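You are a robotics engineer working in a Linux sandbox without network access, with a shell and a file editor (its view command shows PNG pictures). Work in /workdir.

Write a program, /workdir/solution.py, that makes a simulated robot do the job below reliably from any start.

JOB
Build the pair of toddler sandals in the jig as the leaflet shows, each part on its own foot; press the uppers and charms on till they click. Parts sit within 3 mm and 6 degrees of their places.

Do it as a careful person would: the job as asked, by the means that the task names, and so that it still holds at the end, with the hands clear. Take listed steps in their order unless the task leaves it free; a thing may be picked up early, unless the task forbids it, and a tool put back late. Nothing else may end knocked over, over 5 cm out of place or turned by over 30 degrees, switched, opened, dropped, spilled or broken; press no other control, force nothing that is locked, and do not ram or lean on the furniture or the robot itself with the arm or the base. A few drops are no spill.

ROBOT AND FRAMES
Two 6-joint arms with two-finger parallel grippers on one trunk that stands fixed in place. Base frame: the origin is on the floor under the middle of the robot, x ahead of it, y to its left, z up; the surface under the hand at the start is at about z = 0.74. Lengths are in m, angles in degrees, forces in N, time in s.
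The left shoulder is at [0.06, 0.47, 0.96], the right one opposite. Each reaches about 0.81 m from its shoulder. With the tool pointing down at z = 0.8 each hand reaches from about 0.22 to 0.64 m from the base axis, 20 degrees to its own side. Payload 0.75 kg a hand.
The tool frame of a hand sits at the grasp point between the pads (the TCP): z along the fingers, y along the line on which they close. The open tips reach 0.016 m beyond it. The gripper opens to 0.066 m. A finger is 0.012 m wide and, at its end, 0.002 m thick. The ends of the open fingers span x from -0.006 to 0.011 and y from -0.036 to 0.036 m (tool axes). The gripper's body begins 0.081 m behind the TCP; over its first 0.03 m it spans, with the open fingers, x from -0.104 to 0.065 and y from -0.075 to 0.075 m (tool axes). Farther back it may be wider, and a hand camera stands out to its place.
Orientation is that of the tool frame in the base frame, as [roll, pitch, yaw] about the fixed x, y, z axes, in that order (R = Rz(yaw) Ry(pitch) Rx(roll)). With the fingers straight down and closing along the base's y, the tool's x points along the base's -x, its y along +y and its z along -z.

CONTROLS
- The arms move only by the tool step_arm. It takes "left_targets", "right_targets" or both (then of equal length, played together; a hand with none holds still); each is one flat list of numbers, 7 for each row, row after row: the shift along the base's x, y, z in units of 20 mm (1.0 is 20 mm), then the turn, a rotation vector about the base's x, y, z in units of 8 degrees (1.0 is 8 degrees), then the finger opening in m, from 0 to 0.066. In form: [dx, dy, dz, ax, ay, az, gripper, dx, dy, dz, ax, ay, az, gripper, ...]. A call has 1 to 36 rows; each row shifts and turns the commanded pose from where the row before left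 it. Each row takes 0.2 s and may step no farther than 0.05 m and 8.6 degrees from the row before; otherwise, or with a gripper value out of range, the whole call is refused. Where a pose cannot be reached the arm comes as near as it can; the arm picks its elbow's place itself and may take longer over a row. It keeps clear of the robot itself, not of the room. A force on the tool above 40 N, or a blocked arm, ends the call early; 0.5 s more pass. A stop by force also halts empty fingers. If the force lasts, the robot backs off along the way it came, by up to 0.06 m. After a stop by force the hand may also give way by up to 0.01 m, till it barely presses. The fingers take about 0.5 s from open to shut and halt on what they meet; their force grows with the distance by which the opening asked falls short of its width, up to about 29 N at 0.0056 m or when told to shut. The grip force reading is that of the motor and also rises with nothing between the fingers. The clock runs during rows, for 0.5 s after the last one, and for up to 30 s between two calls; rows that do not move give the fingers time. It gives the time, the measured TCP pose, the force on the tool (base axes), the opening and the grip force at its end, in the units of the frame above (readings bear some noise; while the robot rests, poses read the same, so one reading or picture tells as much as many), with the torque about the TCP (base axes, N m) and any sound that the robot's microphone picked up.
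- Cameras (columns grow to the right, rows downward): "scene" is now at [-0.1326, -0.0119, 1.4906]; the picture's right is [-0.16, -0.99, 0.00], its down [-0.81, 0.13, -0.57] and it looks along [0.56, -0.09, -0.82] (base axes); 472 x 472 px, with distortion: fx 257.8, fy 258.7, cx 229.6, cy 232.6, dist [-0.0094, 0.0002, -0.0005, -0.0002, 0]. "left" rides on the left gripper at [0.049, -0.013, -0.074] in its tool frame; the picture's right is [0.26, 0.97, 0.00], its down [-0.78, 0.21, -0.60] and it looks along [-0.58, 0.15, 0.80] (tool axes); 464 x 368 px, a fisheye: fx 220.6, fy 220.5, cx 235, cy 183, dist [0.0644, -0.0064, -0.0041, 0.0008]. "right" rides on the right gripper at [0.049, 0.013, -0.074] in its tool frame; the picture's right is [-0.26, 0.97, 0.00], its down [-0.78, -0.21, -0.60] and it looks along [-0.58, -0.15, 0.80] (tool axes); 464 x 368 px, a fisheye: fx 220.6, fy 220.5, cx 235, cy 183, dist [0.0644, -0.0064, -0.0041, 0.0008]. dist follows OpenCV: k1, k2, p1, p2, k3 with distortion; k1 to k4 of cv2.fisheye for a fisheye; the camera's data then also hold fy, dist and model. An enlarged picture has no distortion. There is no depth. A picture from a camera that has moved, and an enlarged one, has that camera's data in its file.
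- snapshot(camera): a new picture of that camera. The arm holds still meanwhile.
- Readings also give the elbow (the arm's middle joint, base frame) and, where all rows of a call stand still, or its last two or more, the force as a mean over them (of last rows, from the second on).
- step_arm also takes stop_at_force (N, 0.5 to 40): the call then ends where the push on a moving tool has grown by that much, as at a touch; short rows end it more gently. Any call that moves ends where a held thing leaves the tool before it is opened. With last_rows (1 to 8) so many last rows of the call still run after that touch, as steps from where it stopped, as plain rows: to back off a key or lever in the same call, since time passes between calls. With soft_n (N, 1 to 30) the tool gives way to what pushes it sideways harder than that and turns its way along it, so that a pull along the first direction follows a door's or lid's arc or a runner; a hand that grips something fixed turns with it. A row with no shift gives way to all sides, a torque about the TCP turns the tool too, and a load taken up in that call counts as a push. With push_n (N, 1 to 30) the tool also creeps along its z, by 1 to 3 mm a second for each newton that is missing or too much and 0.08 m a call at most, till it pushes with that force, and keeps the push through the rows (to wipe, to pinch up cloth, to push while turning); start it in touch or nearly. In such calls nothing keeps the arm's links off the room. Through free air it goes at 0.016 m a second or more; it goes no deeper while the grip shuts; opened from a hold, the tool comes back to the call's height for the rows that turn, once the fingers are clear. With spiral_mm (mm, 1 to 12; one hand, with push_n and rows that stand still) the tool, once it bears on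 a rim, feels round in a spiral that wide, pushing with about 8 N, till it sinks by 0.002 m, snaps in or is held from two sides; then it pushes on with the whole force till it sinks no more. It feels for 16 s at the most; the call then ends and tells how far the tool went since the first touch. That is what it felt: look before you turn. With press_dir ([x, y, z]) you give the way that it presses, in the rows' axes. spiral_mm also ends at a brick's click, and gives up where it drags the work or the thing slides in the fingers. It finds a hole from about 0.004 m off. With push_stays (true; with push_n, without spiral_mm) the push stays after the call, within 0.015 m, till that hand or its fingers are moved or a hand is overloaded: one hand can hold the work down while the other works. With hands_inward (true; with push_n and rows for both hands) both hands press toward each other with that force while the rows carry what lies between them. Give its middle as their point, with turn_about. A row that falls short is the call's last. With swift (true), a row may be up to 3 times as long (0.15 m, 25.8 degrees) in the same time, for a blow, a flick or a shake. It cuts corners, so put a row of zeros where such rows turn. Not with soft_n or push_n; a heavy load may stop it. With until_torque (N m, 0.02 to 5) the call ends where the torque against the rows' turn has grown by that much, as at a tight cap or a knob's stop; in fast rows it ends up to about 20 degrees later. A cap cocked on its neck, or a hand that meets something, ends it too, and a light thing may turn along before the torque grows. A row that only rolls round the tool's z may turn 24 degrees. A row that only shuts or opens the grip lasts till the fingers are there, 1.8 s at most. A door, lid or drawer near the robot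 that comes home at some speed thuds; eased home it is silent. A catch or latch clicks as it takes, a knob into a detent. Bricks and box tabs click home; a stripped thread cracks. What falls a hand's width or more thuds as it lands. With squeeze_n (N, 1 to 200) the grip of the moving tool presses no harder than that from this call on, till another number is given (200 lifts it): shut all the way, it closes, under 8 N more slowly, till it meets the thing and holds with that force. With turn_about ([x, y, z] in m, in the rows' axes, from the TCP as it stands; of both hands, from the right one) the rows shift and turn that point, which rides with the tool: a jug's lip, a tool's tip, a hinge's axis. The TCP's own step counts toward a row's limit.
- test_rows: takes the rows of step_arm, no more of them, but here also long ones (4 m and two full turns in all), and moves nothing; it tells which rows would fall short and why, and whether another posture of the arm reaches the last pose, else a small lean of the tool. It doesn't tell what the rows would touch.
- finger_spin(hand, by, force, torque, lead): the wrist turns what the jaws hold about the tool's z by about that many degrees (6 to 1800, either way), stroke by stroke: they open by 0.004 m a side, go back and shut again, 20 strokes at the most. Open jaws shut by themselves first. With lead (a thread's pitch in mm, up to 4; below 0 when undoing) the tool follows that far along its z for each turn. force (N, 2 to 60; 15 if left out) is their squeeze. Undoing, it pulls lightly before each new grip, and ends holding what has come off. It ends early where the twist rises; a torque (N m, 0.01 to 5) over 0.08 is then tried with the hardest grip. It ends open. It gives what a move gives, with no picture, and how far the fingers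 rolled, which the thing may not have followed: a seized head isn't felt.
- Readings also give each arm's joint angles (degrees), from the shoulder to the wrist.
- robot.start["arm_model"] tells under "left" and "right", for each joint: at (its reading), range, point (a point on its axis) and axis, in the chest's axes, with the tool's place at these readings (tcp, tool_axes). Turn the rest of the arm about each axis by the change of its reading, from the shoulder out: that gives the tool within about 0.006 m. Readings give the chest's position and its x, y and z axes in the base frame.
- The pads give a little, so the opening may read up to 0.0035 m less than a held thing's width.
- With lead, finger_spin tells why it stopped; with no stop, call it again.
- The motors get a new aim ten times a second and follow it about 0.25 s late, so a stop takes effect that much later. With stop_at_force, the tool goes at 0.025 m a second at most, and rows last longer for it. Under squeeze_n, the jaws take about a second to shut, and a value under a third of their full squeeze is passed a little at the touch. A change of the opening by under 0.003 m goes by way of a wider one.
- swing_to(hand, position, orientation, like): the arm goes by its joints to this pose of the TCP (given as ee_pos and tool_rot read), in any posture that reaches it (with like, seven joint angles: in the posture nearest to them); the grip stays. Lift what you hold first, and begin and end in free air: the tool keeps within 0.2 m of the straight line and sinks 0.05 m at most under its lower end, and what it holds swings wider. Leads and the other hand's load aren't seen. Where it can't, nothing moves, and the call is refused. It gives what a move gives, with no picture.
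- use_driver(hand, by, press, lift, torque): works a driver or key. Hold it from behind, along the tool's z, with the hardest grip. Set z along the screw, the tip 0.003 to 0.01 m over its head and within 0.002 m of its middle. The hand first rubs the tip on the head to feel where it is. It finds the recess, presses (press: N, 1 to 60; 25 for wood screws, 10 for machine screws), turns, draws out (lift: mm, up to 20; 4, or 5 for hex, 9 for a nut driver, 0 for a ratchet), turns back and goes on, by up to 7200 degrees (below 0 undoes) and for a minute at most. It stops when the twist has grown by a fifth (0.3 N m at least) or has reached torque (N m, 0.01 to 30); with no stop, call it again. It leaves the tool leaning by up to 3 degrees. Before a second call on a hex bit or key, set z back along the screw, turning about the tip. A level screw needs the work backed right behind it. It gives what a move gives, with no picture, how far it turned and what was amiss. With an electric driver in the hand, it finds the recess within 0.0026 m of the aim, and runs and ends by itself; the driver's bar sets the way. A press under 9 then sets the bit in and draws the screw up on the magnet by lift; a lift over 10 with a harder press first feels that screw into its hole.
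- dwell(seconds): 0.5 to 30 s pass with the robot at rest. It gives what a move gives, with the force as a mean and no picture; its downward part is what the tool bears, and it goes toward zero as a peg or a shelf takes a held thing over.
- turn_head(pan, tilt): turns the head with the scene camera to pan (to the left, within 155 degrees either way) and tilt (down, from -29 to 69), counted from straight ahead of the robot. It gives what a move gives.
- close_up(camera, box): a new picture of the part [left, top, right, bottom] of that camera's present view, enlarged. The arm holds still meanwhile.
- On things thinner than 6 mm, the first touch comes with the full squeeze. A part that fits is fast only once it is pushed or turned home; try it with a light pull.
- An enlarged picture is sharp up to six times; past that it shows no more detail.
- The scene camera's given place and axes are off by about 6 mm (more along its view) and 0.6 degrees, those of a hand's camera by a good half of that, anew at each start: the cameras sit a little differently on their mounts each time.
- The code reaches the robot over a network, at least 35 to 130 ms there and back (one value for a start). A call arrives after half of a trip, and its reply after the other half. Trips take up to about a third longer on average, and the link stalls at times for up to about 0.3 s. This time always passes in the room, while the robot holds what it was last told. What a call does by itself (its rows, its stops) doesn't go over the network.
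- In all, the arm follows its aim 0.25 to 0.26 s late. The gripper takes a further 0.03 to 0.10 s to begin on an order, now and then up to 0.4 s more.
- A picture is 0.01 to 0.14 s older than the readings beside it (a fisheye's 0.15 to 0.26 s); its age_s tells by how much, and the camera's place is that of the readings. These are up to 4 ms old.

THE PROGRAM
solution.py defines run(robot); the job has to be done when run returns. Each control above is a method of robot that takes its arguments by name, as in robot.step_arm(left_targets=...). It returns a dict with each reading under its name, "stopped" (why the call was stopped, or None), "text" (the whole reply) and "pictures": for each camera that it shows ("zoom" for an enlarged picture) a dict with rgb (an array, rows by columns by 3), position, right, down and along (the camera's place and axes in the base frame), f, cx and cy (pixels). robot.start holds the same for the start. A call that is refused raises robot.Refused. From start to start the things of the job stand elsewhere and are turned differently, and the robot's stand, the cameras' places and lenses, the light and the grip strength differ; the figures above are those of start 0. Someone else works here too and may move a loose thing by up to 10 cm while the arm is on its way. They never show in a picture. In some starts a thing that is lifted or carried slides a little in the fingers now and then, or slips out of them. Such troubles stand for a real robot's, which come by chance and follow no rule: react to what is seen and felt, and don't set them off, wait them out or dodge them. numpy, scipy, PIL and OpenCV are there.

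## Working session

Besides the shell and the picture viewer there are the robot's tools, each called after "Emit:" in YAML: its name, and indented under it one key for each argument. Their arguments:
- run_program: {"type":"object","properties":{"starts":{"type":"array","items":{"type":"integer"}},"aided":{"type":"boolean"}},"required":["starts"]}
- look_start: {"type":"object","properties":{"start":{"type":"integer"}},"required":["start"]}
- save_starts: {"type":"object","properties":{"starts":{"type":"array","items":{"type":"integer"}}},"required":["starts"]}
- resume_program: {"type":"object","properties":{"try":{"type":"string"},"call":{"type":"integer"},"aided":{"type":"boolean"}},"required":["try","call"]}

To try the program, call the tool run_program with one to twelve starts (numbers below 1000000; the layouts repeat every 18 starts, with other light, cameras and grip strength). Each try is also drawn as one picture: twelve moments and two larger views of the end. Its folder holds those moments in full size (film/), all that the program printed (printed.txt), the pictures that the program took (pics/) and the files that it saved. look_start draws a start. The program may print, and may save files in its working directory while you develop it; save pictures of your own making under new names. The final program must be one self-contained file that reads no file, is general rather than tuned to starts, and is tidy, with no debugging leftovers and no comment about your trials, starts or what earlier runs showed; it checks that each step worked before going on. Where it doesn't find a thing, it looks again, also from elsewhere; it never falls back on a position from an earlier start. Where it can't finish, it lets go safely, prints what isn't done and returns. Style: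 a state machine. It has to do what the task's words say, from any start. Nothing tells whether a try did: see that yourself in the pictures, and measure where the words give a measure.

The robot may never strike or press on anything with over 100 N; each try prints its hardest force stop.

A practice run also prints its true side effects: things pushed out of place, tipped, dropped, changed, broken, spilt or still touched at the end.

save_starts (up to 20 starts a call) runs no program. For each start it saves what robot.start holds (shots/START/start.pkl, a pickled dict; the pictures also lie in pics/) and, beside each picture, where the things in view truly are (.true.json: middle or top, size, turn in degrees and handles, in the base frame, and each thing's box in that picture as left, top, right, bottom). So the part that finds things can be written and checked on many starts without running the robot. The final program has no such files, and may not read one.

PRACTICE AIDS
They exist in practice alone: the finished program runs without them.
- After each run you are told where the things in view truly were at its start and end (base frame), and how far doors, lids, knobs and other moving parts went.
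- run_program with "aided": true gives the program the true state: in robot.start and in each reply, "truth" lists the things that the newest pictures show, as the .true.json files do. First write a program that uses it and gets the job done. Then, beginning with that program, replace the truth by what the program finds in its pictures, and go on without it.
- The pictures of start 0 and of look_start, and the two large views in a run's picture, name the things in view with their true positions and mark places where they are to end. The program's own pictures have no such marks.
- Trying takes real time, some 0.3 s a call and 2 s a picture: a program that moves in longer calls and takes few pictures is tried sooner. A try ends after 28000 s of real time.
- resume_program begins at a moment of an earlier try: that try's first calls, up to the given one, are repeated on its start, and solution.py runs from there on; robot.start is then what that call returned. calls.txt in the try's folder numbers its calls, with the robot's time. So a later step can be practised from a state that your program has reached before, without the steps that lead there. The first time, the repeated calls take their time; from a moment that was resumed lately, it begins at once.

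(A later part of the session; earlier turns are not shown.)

View /tmp/a.png

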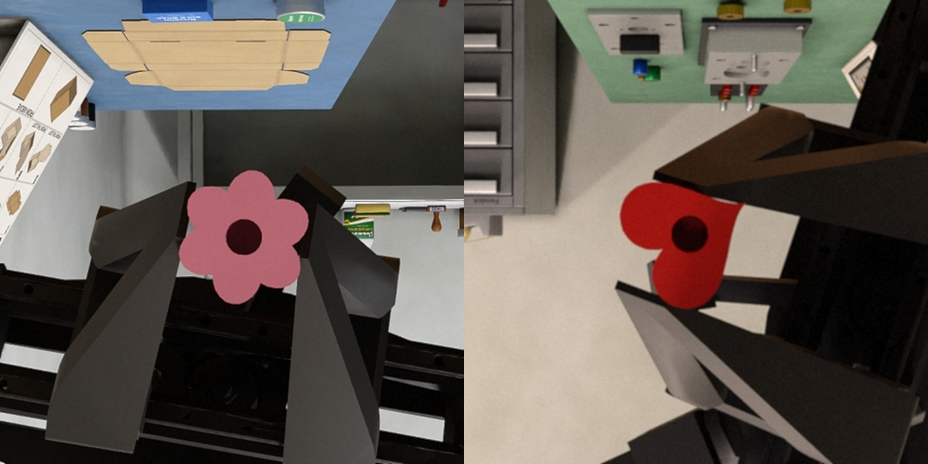

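View /workdir/runs/019_start3/film.png

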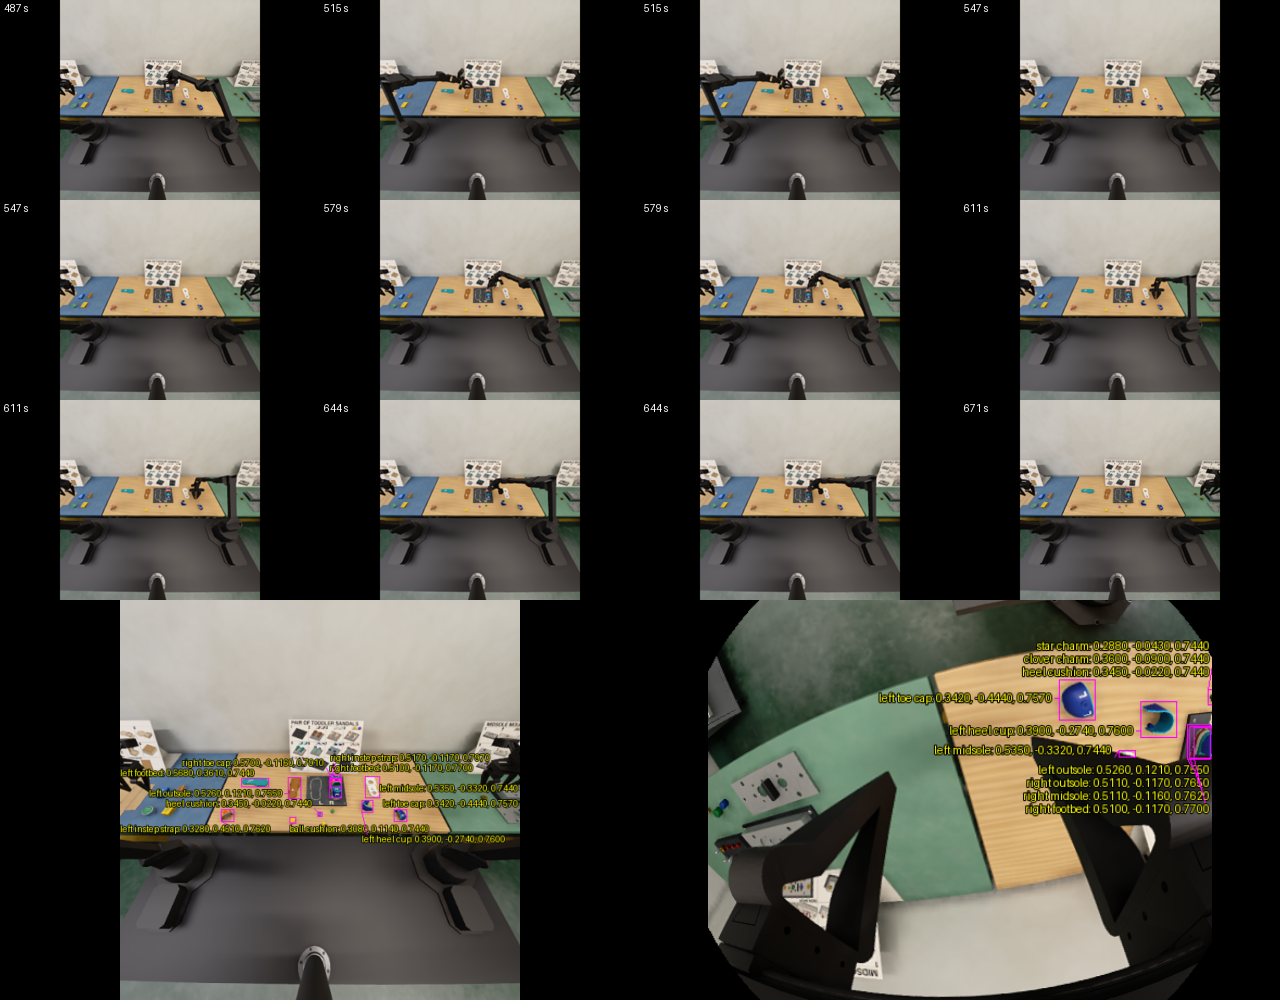

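```bash
cd /workdir; wc -l src/* dev/*.py; cat src/10_geometry.py src/20_mesh.py
```

```text
    82 src/10_geometry.py
   109 src/20_mesh.py
   182 src/30_shapes.py
   317 src/40_vision.py
   146 src/45_find.py
    50 src/50_kinematics.py
   180 src/60_bench.py
   221 src/70_arm.py
   300 src/80_plan.py
   403 src/90_job.py
     0 src/params.json
   137 dev/base.py
    87 dev/bundle.py
    12 dev/data.py
     3 dev/ed.py
    36 dev/exp1.py
    23 dev/exp2.py
    46 dev/exp3.py
    44 dev/exp4.py
    13 dev/exp5.py
    31 dev/exp6.py
    22 dev/exp7.py
    20 dev/exp8.py
    21 dev/exp9.py
    19 dev/fingerfit.py
    89 dev/harness.py
    42 dev/lib.py
    29 dev/lk.py
     9 dev/mk.py
    14 dev/mont.py
    10 dev/order.py
    16 dev/plot.py
    29 dev/runbundle.py
    36 dev/runbundle2.py
    19 dev/survey.py
     8 dev/t_cush.py
    24 dev/t_cush2.py
     8 dev/t_cush3.py
    18 dev/t_fric.py
    23 dev/t_look.py
    32 dev/t_plan.py
    18 dev/t_rim.py
    36 dev/t_survey.py
    27 dev/t_survey2.py
    13 dev/vc.py
    17 dev/vl.py
  3021 total
import time
from functools import lru_cache

import cv2
import numpy as np
from scipy.interpolate import CubicSpline, PchipInterpolator
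from scipy.linalg import block_diag
from scipy.optimize import linear_sum_assignment
from scipy.spatial import Delaunay
from scipy.spatial.transform import Rotation

# ---------------------------------------------------------------- poses

MM = 0.001
UP = np.array([0.0, 0.0, 1.0])


def turn(axis, degrees):
    """Rotation matrix about the x, y or z axis."""
    c, s = np.cos(np.radians(degrees)), np.sin(np.radians(degrees))
    i, j = {'x': (1, 2), 'y': (2, 0), 'z': (0, 1)}[axis]
    R = np.eye(3)
    R[i, i], R[i, j], R[j, i], R[j, j] = c, -s, s, c
    return R


def pose(position=(0, 0, 0), R=None):
    T = np.eye(4)
    T[:3, 3] = position
    if R is not None:
        T[:3, :3] = R
    return T


def flat(x, y, z, yaw):
    return pose((x, y, z), turn('z', yaw))


def inverse(T):
    return pose(-T[:3, :3].T @ T[:3, 3], T[:3, :3].T)


def apply(T, points):
    return points @ T[:3, :3].T + T[:3, 3]


def shifted(T, by):
    return pose(T[:3, 3] + by, T[:3, :3])


def twist(d):
    """Pose from a shift (m) and a rotation vector (rad)."""
    return pose(d[:3], cv2.Rodrigues(np.array(d[3:], float))[0])


def untwist(T):
    return np.r_[T[:3, 3], Rotation.from_matrix(T[:3, :3]).as_rotvec()]


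def yaw_of(T):
    return np.degrees(np.arctan2(T[1, 0] - T[0, 1], T[0, 0] + T[1, 1]))


def tilt_of(T):
    return np.degrees(np.arccos(np.clip(T[2, 2], -1, 1)))


def wrap(angle, period=360.0):
    return (angle + period / 2) % period - period / 2


def spread(xy, z, tilt, yaw):
    """Uncertainty of a pose along its own axes, given in mm and degrees."""
    return np.r_[np.array([xy, xy, z]) * MM, np.radians([tilt, tilt, yaw])]


def depth_inside(polygon, xy):
    """How far points lie inside a convex polygon; below zero outside."""
    sides = np.roll(polygon, -1, 0) - polygon
    inward = sides[:, ::-1] * (-1, 1) / np.linalg.norm(sides, axis=1, keepdims=True)
    inward *= np.sign(inward[0] @ (polygon.mean(0) - polygon[0]))
    return (xy @ inward.T - (polygon * inward).sum(1)).min(-1)


# ---------------------------------------------------------------- meshes

COLOURS = ('any', 'black', 'grey', 'white', 'brown', 'teal', 'cyan', 'navy', 'orange', 'yellow', 'purple',
           'pink', 'green', 'red', 'wood')
COLOUR = {name: i for i, name in enumerate(COLOURS)}


def ring(xy, z):
    return np.c_[xy, np.broadcast_to(z, len(xy))]


def oval(centre, a, b=None, n=16):
    t = np.linspace(0, 2 * np.pi, n, endpoint=False)
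    return np.asarray(centre) + np.c_[a * np.cos(t), (b or a) * np.sin(t)]


def normals(loop):
    """Outward normals of a loop that runs counter-clockwise."""
    t = np.roll(loop, -1, 0) - np.roll(loop, 1, 0)
    return t[:, ::-1] * (1, -1) / np.linalg.norm(t, axis=1, keepdims=True)


def subdivide(loop, n):
    step = (np.roll(loop, -1, 0) - loop)[:, None] * (np.arange(n) / n)[:, None]
    return (loop[:, None] + step).reshape(-1, loop.shape[1])


class Mesh:
    """Coloured triangles, built in mm. Each edge keeps the far corners of its two faces (-1: always drawn)."""

    def __init__(self):
        self.vertices, self.faces, self.colours, self.edges = [], [], [], []

    def _add(self, points):
        first = sum(len(v) for v in self.vertices)
        self.vertices.append(np.asarray(points, float))
        return first + np.arange(len(points))

    def skin(self, rings, colours, closed=True):
        """A surface through rings of points, with one colour for each band."""
        rings = np.asarray(rings, float)
        index = self._add(rings.reshape(-1, 3)).reshape(rings.shape[:2])
        if closed:
            index = np.c_[index, index[:, 0]]
        bands, n = index.shape[0] - 1, index.shape[1] - 1
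        colours = [colours] * bands if isinstance(colours, str) else colours
        for i in range(bands + 1):
            drawn = i in (0, bands) or colours[i] != colours[i - 1]
            for j in range(n):
                far = (-1, -1) if drawn else (index[i - 1, j], index[i + 1, j + 1])
                self.edges.append((index[i, j], index[i, j + 1], *far))
        for i in range(bands):
            for j in range(n):
                a, b, c, d = index[i, j], index[i, j + 1], index[i + 1, j + 1], index[i + 1, j]
                self.faces += [(a, b, c), (a, c, d)]
                self.colours += [COLOUR[colours[i]]] * 2
                self.edges.append((a, c, b, d))
                self.edges.append((a, d, c, index[i, (j - 1) % n]) if closed or j else (a, d, -1, -1))
            if not closed:
                self.edges.append((index[i, n], index[i + 1, n], -1, -1))

    def sheet(self, loop, place, colour, drawn=False):
        """A filled polygon, put at a height or mapped onto a surface by a function."""
        index = self._add(place(loop) if callable(place) else ring(loop, place))
        contour = loop.astype(np.float32)
        for triangle in Delaunay(loop, qhull_options='QJ').simplices:
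            if cv2.pointPolygonTest(contour, tuple(loop[triangle].mean(0)), True) > 1e-3:
                self.faces.append(tuple(index[triangle]))
                self.colours.append(COLOUR[colour])
        if drawn:
            self.edges += [(a, b, -1, -1) for a, b in zip(index, np.roll(index, -1))]

    def prism(self, loop, low, high, colour, side=None):
        self.skin([ring(loop, low), ring(loop, high)], side or colour)
        self.sheet(loop, high, colour)

    def post(self, centre, profile, colour, n=10):
        """A round post with a profile of (radius, height) pairs."""
        self.skin([ring(oval(centre, r, n=n), z) for r, z in profile], colour)
        self.sheet(oval(centre, profile[-1][0], n=n), profile[-1][1], colour)

    def letter(self, foot, layout, place, colour, ground):
        """Prints L or R so that it reads rightly once the mesh of a right foot is mirrored."""
        x, y, height, width, slant = layout
        stretch = np.array([(width if foot == 'L' else -width, 0), (slant, height)])
        for k, name in enumerate(['glyph L'] if foot == 'L' else ['glyph R', 'glyph R eye']):
            points = subdivide(S[name].reshape(-1, 2) / 20, 2 if foot == 'R' else 3) @ stretch + (x, y)
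            self.sheet(points, lambda xy: place(xy, 0.06 * (k + 1)), ground if k else colour, drawn=True)

    def finish(self, foot='L', origin=(0, 0, 0)):
        self.vertices = (np.concatenate(self.vertices) - origin) * MM * ((1, 1, 1) if foot == 'L' else (-1, 1, 1))
        self.faces, self.colours, self.edges = np.array(self.faces), np.array(self.colours), np.array(self.edges)
        self.low, self.high = self.vertices.min(0), self.vertices.max(0)
        self.middle = (self.low + self.high) / 2
        self.radius = np.linalg.norm(self.vertices - self.middle, axis=1).max()
        return self

    @lru_cache(maxsize=None)
    def cloud(self, spacing):
        """Points spread over the surface, and their colours."""
        corners = self.vertices[self.faces]
        area = np.linalg.norm(np.cross(corners[:, 1] - corners[:, 0], corners[:, 2] - corners[:, 0]), axis=1) / 2
        chance = np.random.default_rng(0)
        face = chance.choice(len(area), int(6 * area.sum() / spacing ** 2), p=area / area.sum())
        points = np.einsum('nk,nkj->nj', chance.dirichlet((1, 1, 1), len(face)), corners[face])
        _, first = np.unique(np.round(points / spacing) @ (1, 1e3, 1e6), return_index=True)
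        return points[first], self.colours[face[first]]
```

```bash
cd /workdir; cat src/30_shapes.py; cat src/params.json
```

```text
# ---------------------------------------------------------------- the parts' shapes
# All in mm for the left foot, in the axes of its sole: x to the right, y to the toe. The right foot is its mirror.

#PARAMS
THICK = 8.0


def sole_outline(n=96):
    points = np.reshape(S['outline'], (-1, 2))
    spline = CubicSpline(np.arange(len(points) + 1), np.r_[points, points[:1]], bc_type='periodic')
    return spline(np.linspace(0, len(points), n, endpoint=False))


def pegs():
    return np.reshape(S['pegs'], (3, 2, 2))


def level(z):
    return lambda xy, lift: ring(xy, z + lift)


def sole_mesh(kind, foot):
    mesh = Mesh()
    colour = {'outsole': 'brown', 'midsole': 'white', 'footbed': 'teal'}[kind]
    mesh.prism(sole_outline(), 0, THICK, colour, 'any' if kind == 'midsole' else None)
    mesh.letter(foot, S['sole letter ' + foot], level(THICK), 'black' if kind == 'midsole' else 'white', colour)
    peg, shoulder, tip, hole = S['peg']
    for centre in pegs().reshape(-1, 2):
        if kind == 'outsole':
            mesh.post(centre, [(peg, THICK), (peg, shoulder), (0.5, tip)], colour, n=8)
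        else:
            mesh.sheet(oval(centre, hole, n=12), THICK + 0.05, 'any', drawn=True)
    if kind == 'midsole':
        for x, y, a, b in (S['ball hole'], S['heel hole']):
            mesh.sheet(oval((x, y), a, b, 32), THICK + 0.05, 'any', drawn=True)
    return mesh.finish(foot)


def cushion_mesh(kind):
    mesh = Mesh()
    colour = 'yellow' if kind == 'ball cushion' else 'purple'
    profile = [(0.7, 0), (0, 0.7), (0, THICK - 0.7), (0.7, THICK + 0.1)]
    mesh.skin([ring(oval((0, 0), *(S[kind] - inset), n=40), z) for inset, z in profile], colour)
    mesh.sheet(oval((0, 0), *(S[kind] - 0.7), n=40), THICK + 0.1, colour)
    return mesh.finish()


def charm_outline(kind):
    """A charm as it is worn. The radii of a lobed one run from the middle of a lobe to the notch beside it."""
    _, lobes, first_lobe = CHARMS[kind]
    if kind == 'heart':
        t = np.linspace(2 * np.pi, 0, 48, endpoint=False)
        wide, tall, lift = S[kind]
        rise = 13 * np.cos(t) - 5 * np.cos(2 * t) - 2 * np.cos(3 * t) - np.cos(4 * t)
        return np.c_[wide * 16 * np.sin(t) ** 3, tall * rise + lift]
    period = np.r_[S[kind], S[kind][-2:0:-1]]
    angles = np.radians(first_lobe) + np.linspace(0, 2 * np.pi, len(period) * lobes, endpoint=False)
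    return np.tile(period, lobes)[:, None] * np.c_[np.cos(angles), np.sin(angles)]


def charm_mesh(kind):
    mesh = Mesh()
    mesh.prism(charm_outline(kind), 0, THICK, CHARMS[kind][0])
    return mesh.finish()


CHARMS = {'clover': ('green', 4, 45), 'star': ('yellow', 5, 90), 'flower': ('pink', 6, 0), 'heart': ('red', 1, -90)}


def add_sockets(mesh, row, colour):
    radius, height = S['socket']
    for centre in pegs()[row]:
        mesh.post(centre, [(radius, 0), (radius, height)], colour, n=12)


def arched_mesh(kind, foot):
    """A toe cap or strap: arches across the sole, lined and trimmed in cyan, with a stud on top."""
    colour, row = ('navy', 0) if kind == 'toe cap' else ('orange', 1)
    stations = np.reshape(S[kind], (-1, 4))
    ys = stations[:, 0]
    section = PchipInterpolator(ys, stations[:, 1:])
    power, wall, trim, front_trim = S[kind + ' shell']
    t = np.linspace(0, np.pi, 21)
    t = t - 0.35 * np.sin(2 * t)
    across, up = np.sign(np.cos(t)) * np.abs(np.cos(t)) ** (2 / power), np.abs(np.sin(t)) ** (2 / power)

    def arch(y, inset=0.0):
        left, right, height = section(y)
        half = (right - left) / 2 - inset
        return np.c_[(left + right) / 2 + half * across, np.full(len(t), y), max(height - inset, 0.1) * up]

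    def on_top(xy, lift):
        left, right, height = section(xy[:, 1]).T
        u = np.abs(2 * xy[:, 0] - left - right) / (right - left)
        return ring(xy, height * (1 - u ** power) ** (1 / power) + lift)

    inner = np.r_[ys[0], ys[0] + trim, (ys[:-1] + ys[1:]) / 2, ys[1:-1], ys[-1] - front_trim, ys[-1]]
    inner = np.sort(inner)
    mesh = Mesh()
    outside = ['cyan'] + [colour] * (len(inner) - 3) + ['cyan']
    mesh.skin([arch(ys[0], wall)] + [arch(y) for y in inner] + [arch(y, wall) for y in ys[::-1]],
              ['cyan'] + outside + ['cyan'] * len(ys), closed=False)
    add_sockets(mesh, row, colour)
    x, y, seat = S[kind + ' stud']
    disc, stud, shoulder, tip = S['stud']
    mesh.post((x, y), [(disc, seat - 4), (disc, seat)], colour, n=16)  #DISC
    mesh.post((x, y), [(stud, seat), (stud, seat + shoulder), (stud / 2, seat + tip)], colour)  #STUD
    for layout in S[kind + ' letters ' + foot].reshape(2, -1):
        mesh.letter(foot, layout, on_top, 'white', colour)
    return mesh.finish(foot, (x, y, 0))


def heel_cup_mesh(foot):
    """An upright wall round the heel."""
    table = np.reshape(S['heel cup'], (-1, 3))
    path = CubicSpline(np.arange(len(table)), table)(np.linspace(0, len(table) - 1, 2 * len(table) - 1))
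    tangent = np.gradient(path[:, :2], axis=0)
    out = tangent[:, ::-1] * (1, -1) / np.linalg.norm(tangent, axis=1, keepdims=True)
    wall, trim, lean = S['heel cup shell']
    xy, top = path[:, :2], path[:, 2]
    high = xy + out * (lean * top / 40)[:, None]
    rings = [ring(xy, 0), ring(high, top - trim), ring(high, top), ring(high - wall * out, top), ring(xy - wall * out, 0)]
    mesh = Mesh()
    mesh.skin(rings, ['navy', 'cyan', 'cyan', 'cyan'], closed=False)
    add_sockets(mesh, 2, 'navy')
    back = np.abs(xy[:, 0]) < 19

    def on_back(xz, lift):
        return np.c_[xz[:, 0], np.interp(xz[:, 0], xy[back, 0], xy[back, 1]) - lean * xz[:, 1] / 40 - 0.2 - lift, xz[:, 1]]

    mesh.letter(foot, S['heel cup letter ' + foot], on_back, 'white', 'navy')
    return mesh.finish(foot, (*pegs()[2].mean(0), 0))


def jig_mesh():
    """The jig's plate with its printed outlines."""
    mesh = Mesh()
    half_x, half_y, thick, foot_x, foot_y, line = S['jig']
    plate = np.array([(-half_x, -half_y), (half_x, -half_y), (half_x, half_y), (-half_x, half_y)])
    mesh.prism(plate, -thick, 0, 'grey')
    outline = sole_outline()
    width = S['jig line'][0]
    for foot, side in (('L', 1), ('R', -1)):
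        bands = [(outline + d * normals(outline) + (-foot_x, foot_y)) * (side, 1) for d in (line - width, line + width)]
        mesh.skin([ring(band, 0.05) for band in bands], 'white')
    for centre in S['jig pins'].reshape(-1, 2):
        mesh.post(centre, S['jig pin'].reshape(-1, 2), 'any', n=8)
    left, right = S['jig letters'].reshape(2, -1)
    mesh.letter('L', left, level(0), 'white', 'grey')
    mesh.letter('R', right, lambda xy, lift: ring(xy * (-1, 1), lift), 'white', 'grey')
    return mesh.finish(origin=(0, 0, -thick))


@lru_cache(maxsize=None)
def mesh_for(kind, foot):
    return jig_mesh() if kind == 'jig' else part_mesh(kind, foot)


def part_mesh(kind, foot):
    if kind in ('outsole', 'midsole', 'footbed'):
        return sole_mesh(kind, foot)
    if kind in ('toe cap', 'strap'):
        return arched_mesh(kind, foot)
    if kind == 'heel cup':
        return heel_cup_mesh(foot)
    return charm_mesh(kind) if kind in CHARMS else cushion_mesh(kind)


def finger_sections(opening):
    """Cross-sections of both fingers in the tool's axes, from the tip back."""
    z, back, front, inner, outer = np.reshape(S['finger'], (-1, 5)).T
    corners = np.array([(back, inner, z), (front, inner, z), (front, outer, z), (back, outer, z)]).transpose(2, 0, 1)
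    return [(corners + (0, opening / MM / 2, 0)) * (1, side, 1) for side in (1, -1)]


def fingers_mesh(opening):
    mesh = Mesh()
    for sections in finger_sections(opening):
        mesh.skin(np.r_[[np.tile(sections[0].mean(0), (4, 1)) + 0.01 * (sections[0] - sections[0].mean(0))], sections], 'black')
    return mesh.finish()
{"outline": [-2.879, -79.934, 7.807, -78.964, 15.178, -75.285, 21.128, -69.018, 24.603, -60.855, 24.225, -52.542, 22.764, -44.672, 22.065, -36.732, 21.587, -28.781, 21.501, -20.847, 21.85, -13.139, 23.583, -5.484, 26.002, 2.019, 28.571, 9.639, 30.721, 17.57, 31.461, 25.795, 31.391, 33.886, 31.257, 41.81, 30.969, 49.821, 30.709, 57.933, 29.021, 66.141, 24.846, 73.37, 18.036, 77.99, 10.18, 79.669, 2.177, 79.638, -5.495, 78.232, -12.707, 75.105, -18.994, 70.617, -23.942, 64.933, -27.217, 58.14, -28.707, 50.55, -29.596, 42.673, -30.72, 34.801, -31.205, 26.94, -31.086, 19.058, -30.418, 11.117, -29.366, 3.255, -28.261, -4.644, -27.168, -12.587, -26.51, -20.628, -25.946, -28.646, -25.501, -36.668, -25.072, -44.673, -24.817, -52.657, -24.217, -60.417, -21.584, -67.785, -16.377, -73.875, -11.764, -76.901], "pegs": [-23.457, 46.651, 25.143, 46.766, -24.031, 5.759, 21.644, 5.761, -19.095, -50.136, 18.182, -50.381], "peg": [2.222, 28.048, 30.818, 2.628], "ball hole": [0.048, 28.743, 14.555, 15.567], "heel hole": [0.14, -52.123, 11.591, 13.58], "ball cushion": [13.7, 14.7], "heel cushion": [10.8, 12.8], "star": [11.32, 10.966, 10.062, 8.806, 7.556, 6.568, 6.207], "flower": [11.0, 10.895, 10.587, 10.098, 9.46, 8.717, 7.92], "clover": [10.99, 10.893, 10.65, 10.242, 9.628, 8.827, 7.117], "heart": [0.655, 0.65, 0.0], "socket": [5.376, 8.303], "stud": [7.5, 2.0, 3.5, 5.0], "toe cap": [38.493, -30.586, 30.967, 28.498, 50.024, -28.952, 30.379, 28.17, 60.357, -26.655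, 29.834, 25.72, 68.638, -19.931, 27.033, 21.161, 74.603, -13.339, 22.867, 13.649, 79.725, 0.51, 11.119, 1.207], "toe cap shell": [2.88, 2.71, 1.292, 0.49], "toe cap stud": [1.103, 53.154, 29.0], "strap": [-8.409, -27.665, 22.856, 39.913, 7.002, -29.599, 27.453, 38.665, 18.348, -30.897, 30.785, 36.742], "strap shell": [2.909, 2.337, 1.366, 1.426], "strap stud": [-0.025, 5.384, 40.0], "heel cup": [-27.184, -40.923, 26.212, -26.058, -44.939, 28.837, -26.007, -52.986, 32.89, -25.349, -61.181, 36.602, -22.372, -68.839, 38.194, -16.688, -74.953, 39.456, -9.218, -79.193, 40.393, -0.799, -80.146, 40.623, 7.588, -78.947, 40.346, 14.819, -74.822, 39.642, 20.399, -68.586, 38.27, 23.501, -60.673, 36.619, 23.15, -52.646, 32.921, 21.522, -44.821, 29.002, 20.202, -34.932, 22.566, 20.554, -28.286, 16.814], "heel cup shell": [3.034, 1.059, -2.184], "jig": [109.798, 109.496, 9.782, 56.506, 5.205, 0.379], "jig line": [0.815], "jig pins": [-44.1, 88.7, -91.1, 49.2, -20.7, 49.2, -86.9, -34.8, -29.1, -34.8, -50.9, -78.8, 56.5, 88.7, 20.7, 49.2, 91.1, 49.2, 29.1, -34.8, 86.9, -34.8, 61.5, -78.8], "jig pin": [3.5, 0.0, 3.5, 5.0, 1.2, 9.0], "jig letters": [-28.262, -93.785, 23.992, 24.925, -0.177, -29.516, -93.992, 24.173, 24.32, -0.131], "sole letter L": [-1.399, -21.736, 18.059, 18.764, -0.123], "sole letter R": [-2.49, -21.971, 17.198, 17.625, 0.007], "toe cap letters L": [-16.069, 50.823, 12.349, 9.925, 0.98, 17.967, 50.958, 12.352, 10.07, 0.426], "toe cap letters R": [-16.607, 50.781, 10.697, 8.486, 0.926, 17.644, 50.693, 10.643, 8.329, -0.011], "strap letters L": [-17.521, 5.004, 12.356, 9.122, -0.802, 15.957, 5.003, 12.351, 11.346, 2.521], "strap letters R": [-17.727, 4.88, 10.873, 8.091, -0.157, 15.302, 5.051, 10.624, 9.231, 1.42], "heel cup letter L": [-2.871, 19.133, 19.633, 17.587, 0.079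], "heel cup letter R": [-1.773, 18.802, 17.56, 20.32, 0.116], "finger": [16.516, -1.875, 7.832, -0.004, 2.166, -22.446, -16.341, 15.438, 4.078, 19.705, -36.338, -21.478, 18.319, 5.515, 25.053, -41.444, -23.346, 23.207, 6.034, 25.375, -45.703, -24.885, 26.517, 6.479, 25.836, -50.321, -26.697, 26.894, 6.984, 26.31, -54.283, -26.414, 25.095, 7.404, 26.753, -57.017, -24.014, 22.183, 7.97, 27.057, -58.503, -19.394, 18.408, 7.85, 26.938, -80.4, -19.279, 18.523, 7.85, 26.938], "glyph L": [-7.289, -10.16, 7.187, -10.175, 7.178, -6.668, -3.169, -6.639, -3.005, 10.037, -7.147, 10.016], "glyph R": [-9.259, -10.038, -4.875, -10.02, -4.94, -2.414, -0.236, -2.496, 4.363, -10.063, 9.253, -10.029, 3.906, -1.719, 6.88, 0.151, 8.128, 3.986, 7.021, 7.62, 4.412, 9.535, 0.814, 10.068, -9.292, 10.029], "glyph R eye": [-4.959, 0.922, 0.609, 0.97, 2.937, 1.633, 3.832, 3.806, 2.992, 5.956, 0.392, 6.624, -4.966, 6.671]}
```

```bash
cd /workdir; cat src/40_vision.py
```

```text
# ---------------------------------------------------------------- pictures and colours

WOOD = np.array([200.0, 165.0, 112.0])
# hue and its tolerance, then the ranges of saturation and of brightness, in a picture balanced on the table's wood
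LOOKS = np.array([
    (0, 999, -1, 2, -1, 9),              # any
    (0, 999, -1, 2, -1, 0.24),           # black
    (0, 999, -1, 0.4, 0.1, 0.55),        # grey
    (0, 999, -1, 0.27, 0.5, 9),          # white
    (28, 8, 0.6, 2, 0.1, 0.78),          # brown
    (181, 14, 0.35, 2, 0.12, 9),         # teal
    (192, 14, 0.35, 2, 0.12, 9),         # cyan
    (232, 20, 0.35, 2, 0.08, 9),         # navy
    (19, 9, 0.55, 2, 0.25, 9),           # orange
    (50, 9, 0.45, 2, 0.15, 9),           # yellow
    (274, 20, 0.22, 2, 0.08, 9),         # purple
    (340, 20, 0.17, 0.68, 0.15, 9),      # pink
    (125, 35, 0.22, 2, 0.1, 9),          # green
    (358, 11, 0.5, 2, 0.12, 9),          # red
    (36, 9, 0.27, 0.6, 0.35, 9),         # wood
], np.float32)


def likeness(hsv, colour):
    """How well pixels match a colour, from 0 to 1. The colour may be an array that fits the pixels' shape."""
    hue, tolerance, s_low, s_high, v_low, v_high = np.moveaxis(LOOKS[colour], -1, 0)
    h, s, v = hsv[..., 0], hsv[..., 1], hsv[..., 2]
    return (np.clip(0.5 + (tolerance - np.abs(wrap(h - hue))) / (0.7 * np.minimum(tolerance, 20)), 0, 1)
            * np.clip(0.5 + np.minimum(s - s_low, s_high - s) / 0.12, 0, 1)
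            * np.clip(0.5 + np.minimum(v - v_low, v_high - v) / 0.1, 0, 1))


def wood_gain(rgb):
    """Gains that give the table's wood its standard colour, or None where too little wood is in view."""
    pixels = rgb[::3, ::3].reshape(-1, 1, 3).astype(np.float32)
    h, s, v = cv2.cvtColor(pixels, cv2.COLOR_RGB2HSV)[:, 0].T
    woody = (h > 12) & (h < 62) & (s > 0.2) & (s < 0.66) & (v > 60)
    if woody.mean() < 0.06:
        return None
    return WOOD / np.median(pixels[woody & (v >= np.median(v[woody])), 0], axis=0)


class Picture:
    """One picture; `mount` is the camera's pose in the frame that carries it."""

    def __init__(self, data, gain=None):
        self.raw = data['rgb']
        self.size = np.array(self.raw.shape[1::-1])
        self.focal = np.array([data['f'], data.get('fy', data['f'])], float)
        self.centre = np.array([data['cx'], data['cy']], float)
        self.dist = data.get('dist')
        self.fisheye = data.get('model') == 'fisheye'
        axes = np.array([data['right'], data['down'], data['along']], float).T
        self.stated = pose(data['position'], Rotation.from_matrix(axes).as_matrix())
        self.mount = self.stated
        self.gain = wood_gain(self.raw) if gain is None else gain
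        if self.gain is None:
            self.gain = np.ones(3)
        self.rgb = (self.raw * (self.gain / 255)).astype(np.float32)
        self._maps = {}

    def colour_map(self, colour):
        if colour not in self._maps:
            self._maps[colour] = likeness(cv2.cvtColor(self.rgb, cv2.COLOR_RGB2HSV), colour)
        return self._maps[colour]

    def ground(self, eye, pixels, height):
        """Where the rays of some pixels meet a level plane."""
        camera = eye @ self.mount
        rays = self.rays(np.asarray(pixels, float)) @ camera[:3, :3].T
        return camera[:3, 3] + rays * (height - camera[2, 3]) / np.minimum(rays[..., 2:], -1e-3)

    def where(self, eye, points):
        return self.project(apply(inverse(eye @ self.mount), np.asarray(points, float)))

    def sharpness(self, eye, point):
        """Pixels to the metre at a point."""
        return self.focal[0] / np.linalg.norm((eye @ self.mount)[:3, 3] - point)

    def colour_maps(self, colours, pad):
        return np.array([np.pad(cv2.GaussianBlur(self.colour_map(c), (0, 0), 1.0), pad) for c in colours])

    def _bent(self, angle):
        """Distance from the picture's centre, in focal lengths, of a ray at this angle to the axis."""
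        if self.fisheye:
            return angle * np.polyval([*self.dist[::-1], 1], angle ** 2)
        r = np.tan(np.minimum(angle, 1.4))
        return r if self.dist is None else r * np.polyval([self.dist[1], self.dist[0], 1], np.minimum(r, 2) ** 2)

    def project(self, points):
        """Pixels of points given in the camera's axes."""
        r = np.maximum(np.hypot(points[..., 0], points[..., 1]), 1e-12)
        scale = self._bent(np.minimum(np.arctan2(r, points[..., 2]), 1.5)) / r
        return self.centre + self.focal * points[..., :2] * scale[..., None]

    def rays(self, pixels):
        xy = (pixels - self.centre) / self.focal
        r = np.maximum(np.hypot(xy[..., 0], xy[..., 1]), 1e-12)
        table = np.linspace(0, 1.4, 2000)
        angle = np.interp(r, self._bent(table), table)
        return np.concatenate([xy * (np.sin(angle) / r)[..., None], np.cos(angle)[..., None]], -1)

    def shows(self, pixels, margin=3):
        inside = ((pixels > margin) & (pixels < self.size - 1 - margin)).all(-1)
        return inside & (np.linalg.norm(pixels - self.centre, axis=-1) < 1.12 * self.focal[0]) if self.fisheye else inside

    def sample(self, pixels):
        pixels = pixels.astype(np.float32)
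        return cv2.remap(self.rgb, pixels[..., 0], pixels[..., 1], cv2.INTER_LINEAR, borderMode=cv2.BORDER_REPLICATE)


# ---------------------------------------------------------------- fitting meshes to pictures

class Body:
    """A mesh at a pose, in the room or (carried) in the frame that carries the camera.

    `doubt` tells how far a fit may move it; None holds it fixed. A mute body only hides others."""

    def __init__(self, mesh, T, doubt=None, carried=False, mute=False):
        self.mesh, self.T, self.prior, self.doubt, self.carried, self.mute = mesh, T, T, doubt, carried, mute
        self.seen, self.support = 0, 0.0

    def middle(self):
        return apply(self.T, self.mesh.middle)

    def in_camera(self, picture, eye):
        return inverse(picture.mount) @ (self.T if self.carried else inverse(eye) @ self.T)


def cast(rays, bodies, poses):
    """Distance, colour and body index of the first thing that each ray meets."""
    depth = np.full(len(rays), np.inf)
    colour, owner = np.zeros(len(rays), int), np.full(len(rays), -1)
    for k, (body, T) in enumerate(zip(bodies, poses)):
        mesh = body.mesh
        middle = apply(T, mesh.middle)
        near = np.flatnonzero(middle @ middle - (rays @ middle) ** 2 < mesh.radius ** 2)
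        if not len(near):
            continue
        a, b, c = apply(T, mesh.vertices)[mesh.faces].transpose(1, 0, 2)
        sides = np.array([np.cross(a, b), np.cross(b, c), np.cross(c, a)])
        volume = np.einsum('ij,ij->i', sides[0], c)
        sides = (sides * np.sign(volume)[:, None]).transpose(0, 2, 1).astype(np.float32)
        for chunk in np.array_split(near, 1 + len(near) * len(volume) // 400000):
            d = rays[chunk].astype(np.float32)
            u, v, w = d @ sides[0], d @ sides[1], d @ sides[2]
            i, j = np.nonzero(np.minimum(np.minimum(u, v), w) > 0)
            t = np.abs(volume[j]) / (u[i, j] + v[i, j] + w[i, j])
            order = np.argsort(-t)
            i, j, t = chunk[i[order]], j[order], t[order]
            nearer = t < depth[i]
            depth[i[nearer]], colour[i[nearer]], owner[i[nearer]] = t[nearer], mesh.colours[j[nearer]], k
    return depth, colour, owner


class Edges:
    """Points on the bodies' visible colour edges in one picture."""

    def __init__(self, picture, eye, bodies, spacing=4.0):
        poses = [body.in_camera(picture, eye) for body in bodies]
        found = [self._candidates(picture, k, body.mesh, T, spacing)
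                 for k, (body, T) in enumerate(zip(bodies, poses)) if not body.mute]
        owner, ends, share, local, point, pixel, normal = (np.concatenate(column) for column in zip(*found))
        rays = picture.rays(np.concatenate([pixel + k * normal for k in (0, -0.3, 0.3, -2, 2)]))
        depth, colour, hit = (a.reshape(5, -1) for a in cast(rays, bodies, poses))
        keep = (depth[0] > np.linalg.norm(point, axis=1) - 0.4 * MM) & (colour[1] != colour[2])
        keep &= ~np.array([body.mute for body in bodies] + [False])[hit[1:3]].any(0)
        colour[1:3] *= colour[1:3] == colour[3:]  # the colour of a thin band is blurred away
        keep &= ((hit[1:3] == owner) & (colour[1:3] > 0)).any(0)
        rank = np.where((hit == owner) & (colour > 0), LOOKS[colour, 4], -9)
        swap = rank[2] > rank[1]
        self.picture, self.owner, self.local = picture, owner[keep], local[keep]
        self.ends, self.share = ends[keep], share[keep]
        self.normal = np.where(swap[:, None], -normal, normal)[keep]
        self.inside, self.outside = np.where(swap, colour[2], colour[1])[keep], np.where(swap, colour[1], colour[2])[keep]
        # glare, blur and errors in size swell each colour of a body by a common amount
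        patches, self.patch = np.unique(self.owner * len(COLOURS) + self.inside, return_inverse=True)
        self.swell = np.zeros(len(patches))
        self.per_mm = picture.focal[0] * MM / np.linalg.norm(point[keep], axis=1)
        self.swell_firmness = 1 / (0.4 ** 2 + (0.15 * np.bincount(self.patch, self.per_mm) / np.bincount(self.patch)) ** 2)

    @staticmethod
    def _candidates(picture, k, mesh, T, spacing):
        v = apply(T, mesh.vertices)
        a, b, c, d = mesh.edges.T
        plane = np.cross(v[a], v[b])
        drawn = (c < 0) | (np.einsum('ij,ij->i', plane, v[c]) * np.einsum('ij,ij->i', plane, v[d]) > 0)
        ends = mesh.edges[drawn & (v[a, 2] > 0.005) & (v[b, 2] > 0.005), :2]
        length = np.linalg.norm(picture.project(v[ends[:, 0]]) - picture.project(v[ends[:, 1]]), axis=1)
        run = np.r_[0, np.cumsum(np.minimum(length, 600))]
        at = np.arange(spacing / 2, run[-1], spacing)
        which = np.searchsorted(run, at) - 1
        ends, share = ends[which], ((at - run[which]) / np.diff(run)[which])[:, None]
        local = mesh.vertices[ends[:, 0]] * (1 - share) + mesh.vertices[ends[:, 1]] * share
        point = apply(T, local)
        pixel = picture.project(point)
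        along = picture.project(point + 0.01 * (v[ends[:, 1]] - v[ends[:, 0]])) - pixel
        normal = along[:, ::-1] * (1, -1) / np.maximum(np.linalg.norm(along, axis=1, keepdims=True), 1e-12)
        keep = picture.shows(pixel)
        return [column[keep] for column in (np.full(len(at), k), ends, share, local, point, pixel, normal)]

    def locate(self, eye, bodies):
        self.poses = np.array([body.in_camera(self.picture, eye) for body in bodies])[self.owner]
        self.point = np.einsum('nij,nj->ni', self.poses[:, :3, :3], self.local) + self.poses[:, :3, 3]
        self.pixel = self.picture.project(self.point)

    def search(self, reach):
        """Looks across each edge for the step between its two colours."""
        gap = 4
        offsets = np.arange(-reach - gap / 2, reach + gap / 2 + 0.1, 0.5)
        line = self.pixel[:, None] + offsets[:, None] * self.normal[:, None]
        side = (self.normal[:, ::-1] * (1, -1))[:, None]
        rgb = sum(self.picture.sample(line + k * side) for k in (-0.8, 0, 0.8)) / 3
        hsv = cv2.cvtColor(rgb, cv2.COLOR_RGB2HSV)
        slope = np.linalg.norm(rgb[:, 2:] - rgb[:, :-2], axis=2)
        before, here, after = (slope[:, gap - 1 + k:len(offsets) - gap - 1 + k] for k in (-1, 0, 1))
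        inner, outer = likeness(hsv, self.inside[:, None]), likeness(hsv, self.outside[:, None])
        n = here.shape[1]
        inner_here = np.maximum(inner[:, :n], inner[:, 2:n + 2])
        inner_there = np.minimum(inner[:, -n:], inner[:, -n - 2:-2])
        outer_there = np.maximum(outer[:, -n:], outer[:, -n - 2:-2])
        match = inner_here * (1 - 0.85 * inner_there) * (0.4 + 0.6 * outer_there)
        strength = np.minimum(here / 0.05, 1) * match * (here >= before) * (here > after)
        offsets = offsets[gap:-gap]
        best = (strength * np.sqrt(here) * np.exp(-(offsets / reach) ** 2)).argmax(1)
        before, here, after, self.weight = (a[np.arange(len(best)), best] for a in (before, here, after, strength))
        fine = 0.25 * (after - before) / np.maximum(2 * here - before - after, 1e-9)
        self.found = self.pixel + (offsets[best] + np.clip(fine, -0.25, 0.25))[:, None] * self.normal

    def slide(self, span, step=2):
        """The shift in the picture that puts most edges on their colours, and the share that it puts there."""
        pad = span + 8
        maps = self.picture.colour_maps(np.unique(self.inside), pad)
        layer = np.searchsorted(np.unique(self.inside), self.inside)[:, None]
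        shifts = np.mgrid[-span:span + 1:step, -span:span + 1:step].reshape(2, -1).T
        score = 0
        for sign in (1, -1):
            x, y = np.round(self.pixel - sign * 2.5 * self.normal + pad).astype(int).T
            score = score + sign * maps[layer, y[:, None] + shifts[:, 1], x[:, None] + shifts[:, 0]].mean(0)
        best = (score * (1 - 0.15 * (shifts ** 2).sum(1) / max(span, 1) ** 2)).argmax()
        return shifts[best], score[best]

    def misses(self):
        return np.einsum('ij,ij->i', self.found - self.pixel, self.normal)

    def in_place(self):
        return (self.weight > 0.15) & (np.abs(self.misses() - self.swell[self.patch]) < np.maximum(1.2, 0.3 * self.per_mm))

    def slopes(self):
        """Change of each edge's position in the picture with the point's place in the camera's axes."""
        moved = self.picture.project(self.point[:, None] + 1e-5 * np.eye(3))
        return np.einsum('nkj,nj->nk', moved - self.pixel[:, None], self.normal) / 1e-5


def fit(pictures, eye, doubt, bodies, reaches=(10, 6, 4, 2.5), spacing=4.0):
    """Moves the camera's carrier (`eye`) and the bodies till their edges lie on those in the pictures.

    Returns the eye's pose and its covariance. Each body is told how many edge points it has in view
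    (`seen`) and which share of them was found in place (`support`)."""
    prior = eye
    variances = [np.eye(6) * 1e-14 if d is None else np.diag(d ** 2) if d.ndim == 1 else d
                 for d in [doubt] + [b.doubt for b in bodies]]
    doubts = np.sqrt(np.concatenate([np.diag(v) for v in variances]))
    firmness = block_diag(*[np.linalg.inv(v) for v in variances])
    in_room = np.array([not body.carried for body in bodies])
    for reach in reaches:
        sets = [Edges(picture, eye, bodies, spacing) for picture in pictures]
        sets = [edges for edges in sets if len(edges.owner)]
        for edges in sets:
            edges.locate(eye, bodies)
            edges.search(reach)
        for scale in (reach / 2, reach / 4, reach / 6):
            offset = np.concatenate([untwist(inverse(prior) @ eye)] + [untwist(inverse(b.prior) @ b.T) for b in bodies])
            normal, pull = firmness.copy(), -firmness @ offset
            for edges in sets:
                miss, slope = edges.misses(), edges.slopes()
                rows = np.zeros((len(miss), len(bodies) + 1, 6))
                g = slope @ edges.picture.mount[:3, :3].T
                rows[:, 0] = -np.c_[g, np.cross(apply(edges.picture.mount, edges.point), g)] * in_room[edges.owner, None]
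                g = np.einsum('ni,nij->nj', slope, edges.poses[:, :3, :3])
                rows[np.arange(len(miss)), edges.owner + 1] = np.c_[g, np.cross(edges.local, g)]
                rows = rows.reshape(len(miss), -1)
                patches = np.eye(len(edges.swell))[edges.patch]
                for _ in range(2):
                    weight = edges.weight / (1 + ((miss - edges.swell[edges.patch]) / scale) ** 2) / max(1.0, scale) ** 2
                    total = weight @ patches + edges.swell_firmness
                    edges.swell = (weight * miss) @ patches / total
                shared = patches.T @ (rows * weight[:, None])
                normal += rows.T @ (rows * weight[:, None]) - shared.T @ (shared / total[:, None])
                pull += rows.T @ (miss * weight) - shared.T @ edges.swell
            covariance = np.linalg.inv(normal * np.outer(doubts, doubts)) * np.outer(doubts, doubts)
            steps = (covariance @ pull).reshape(-1, 6)
            eye = eye @ twist(steps[0])
            for body, step in zip(bodies, steps[1:]):
                body.T = body.T @ twist(step)
            for edges in sets:
                edges.locate(eye, bodies)
    for k, body in enumerate(bodies):
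        good = [edges.in_place()[edges.owner == k] for edges in sets]
        good = np.concatenate(good + [np.zeros(0, bool)])
        body.seen, body.support = len(good), good.mean() if len(good) else 0.0
        body.error = np.sqrt(np.diag(covariance)[6 * k + 6:6 * k + 12])
    return eye, covariance[:6, :6]


def aim(picture, eye, bodies, span):
    """Turns the eye so that the bodies in the room fall roughly where the picture shows them."""
    edges = Edges(picture, eye, bodies, spacing=6.0)
    if len(edges.owner) < 8:
        return eye
    edges.locate(eye, bodies)
    shift, _ = edges.slide(span)
    middle = np.median(edges.pixel, axis=0)
    was, now = picture.rays(np.array([middle, middle + shift]))
    return eye @ picture.mount @ twist(np.r_[0, 0, 0, np.cross(now, was)]) @ inverse(picture.mount)
```

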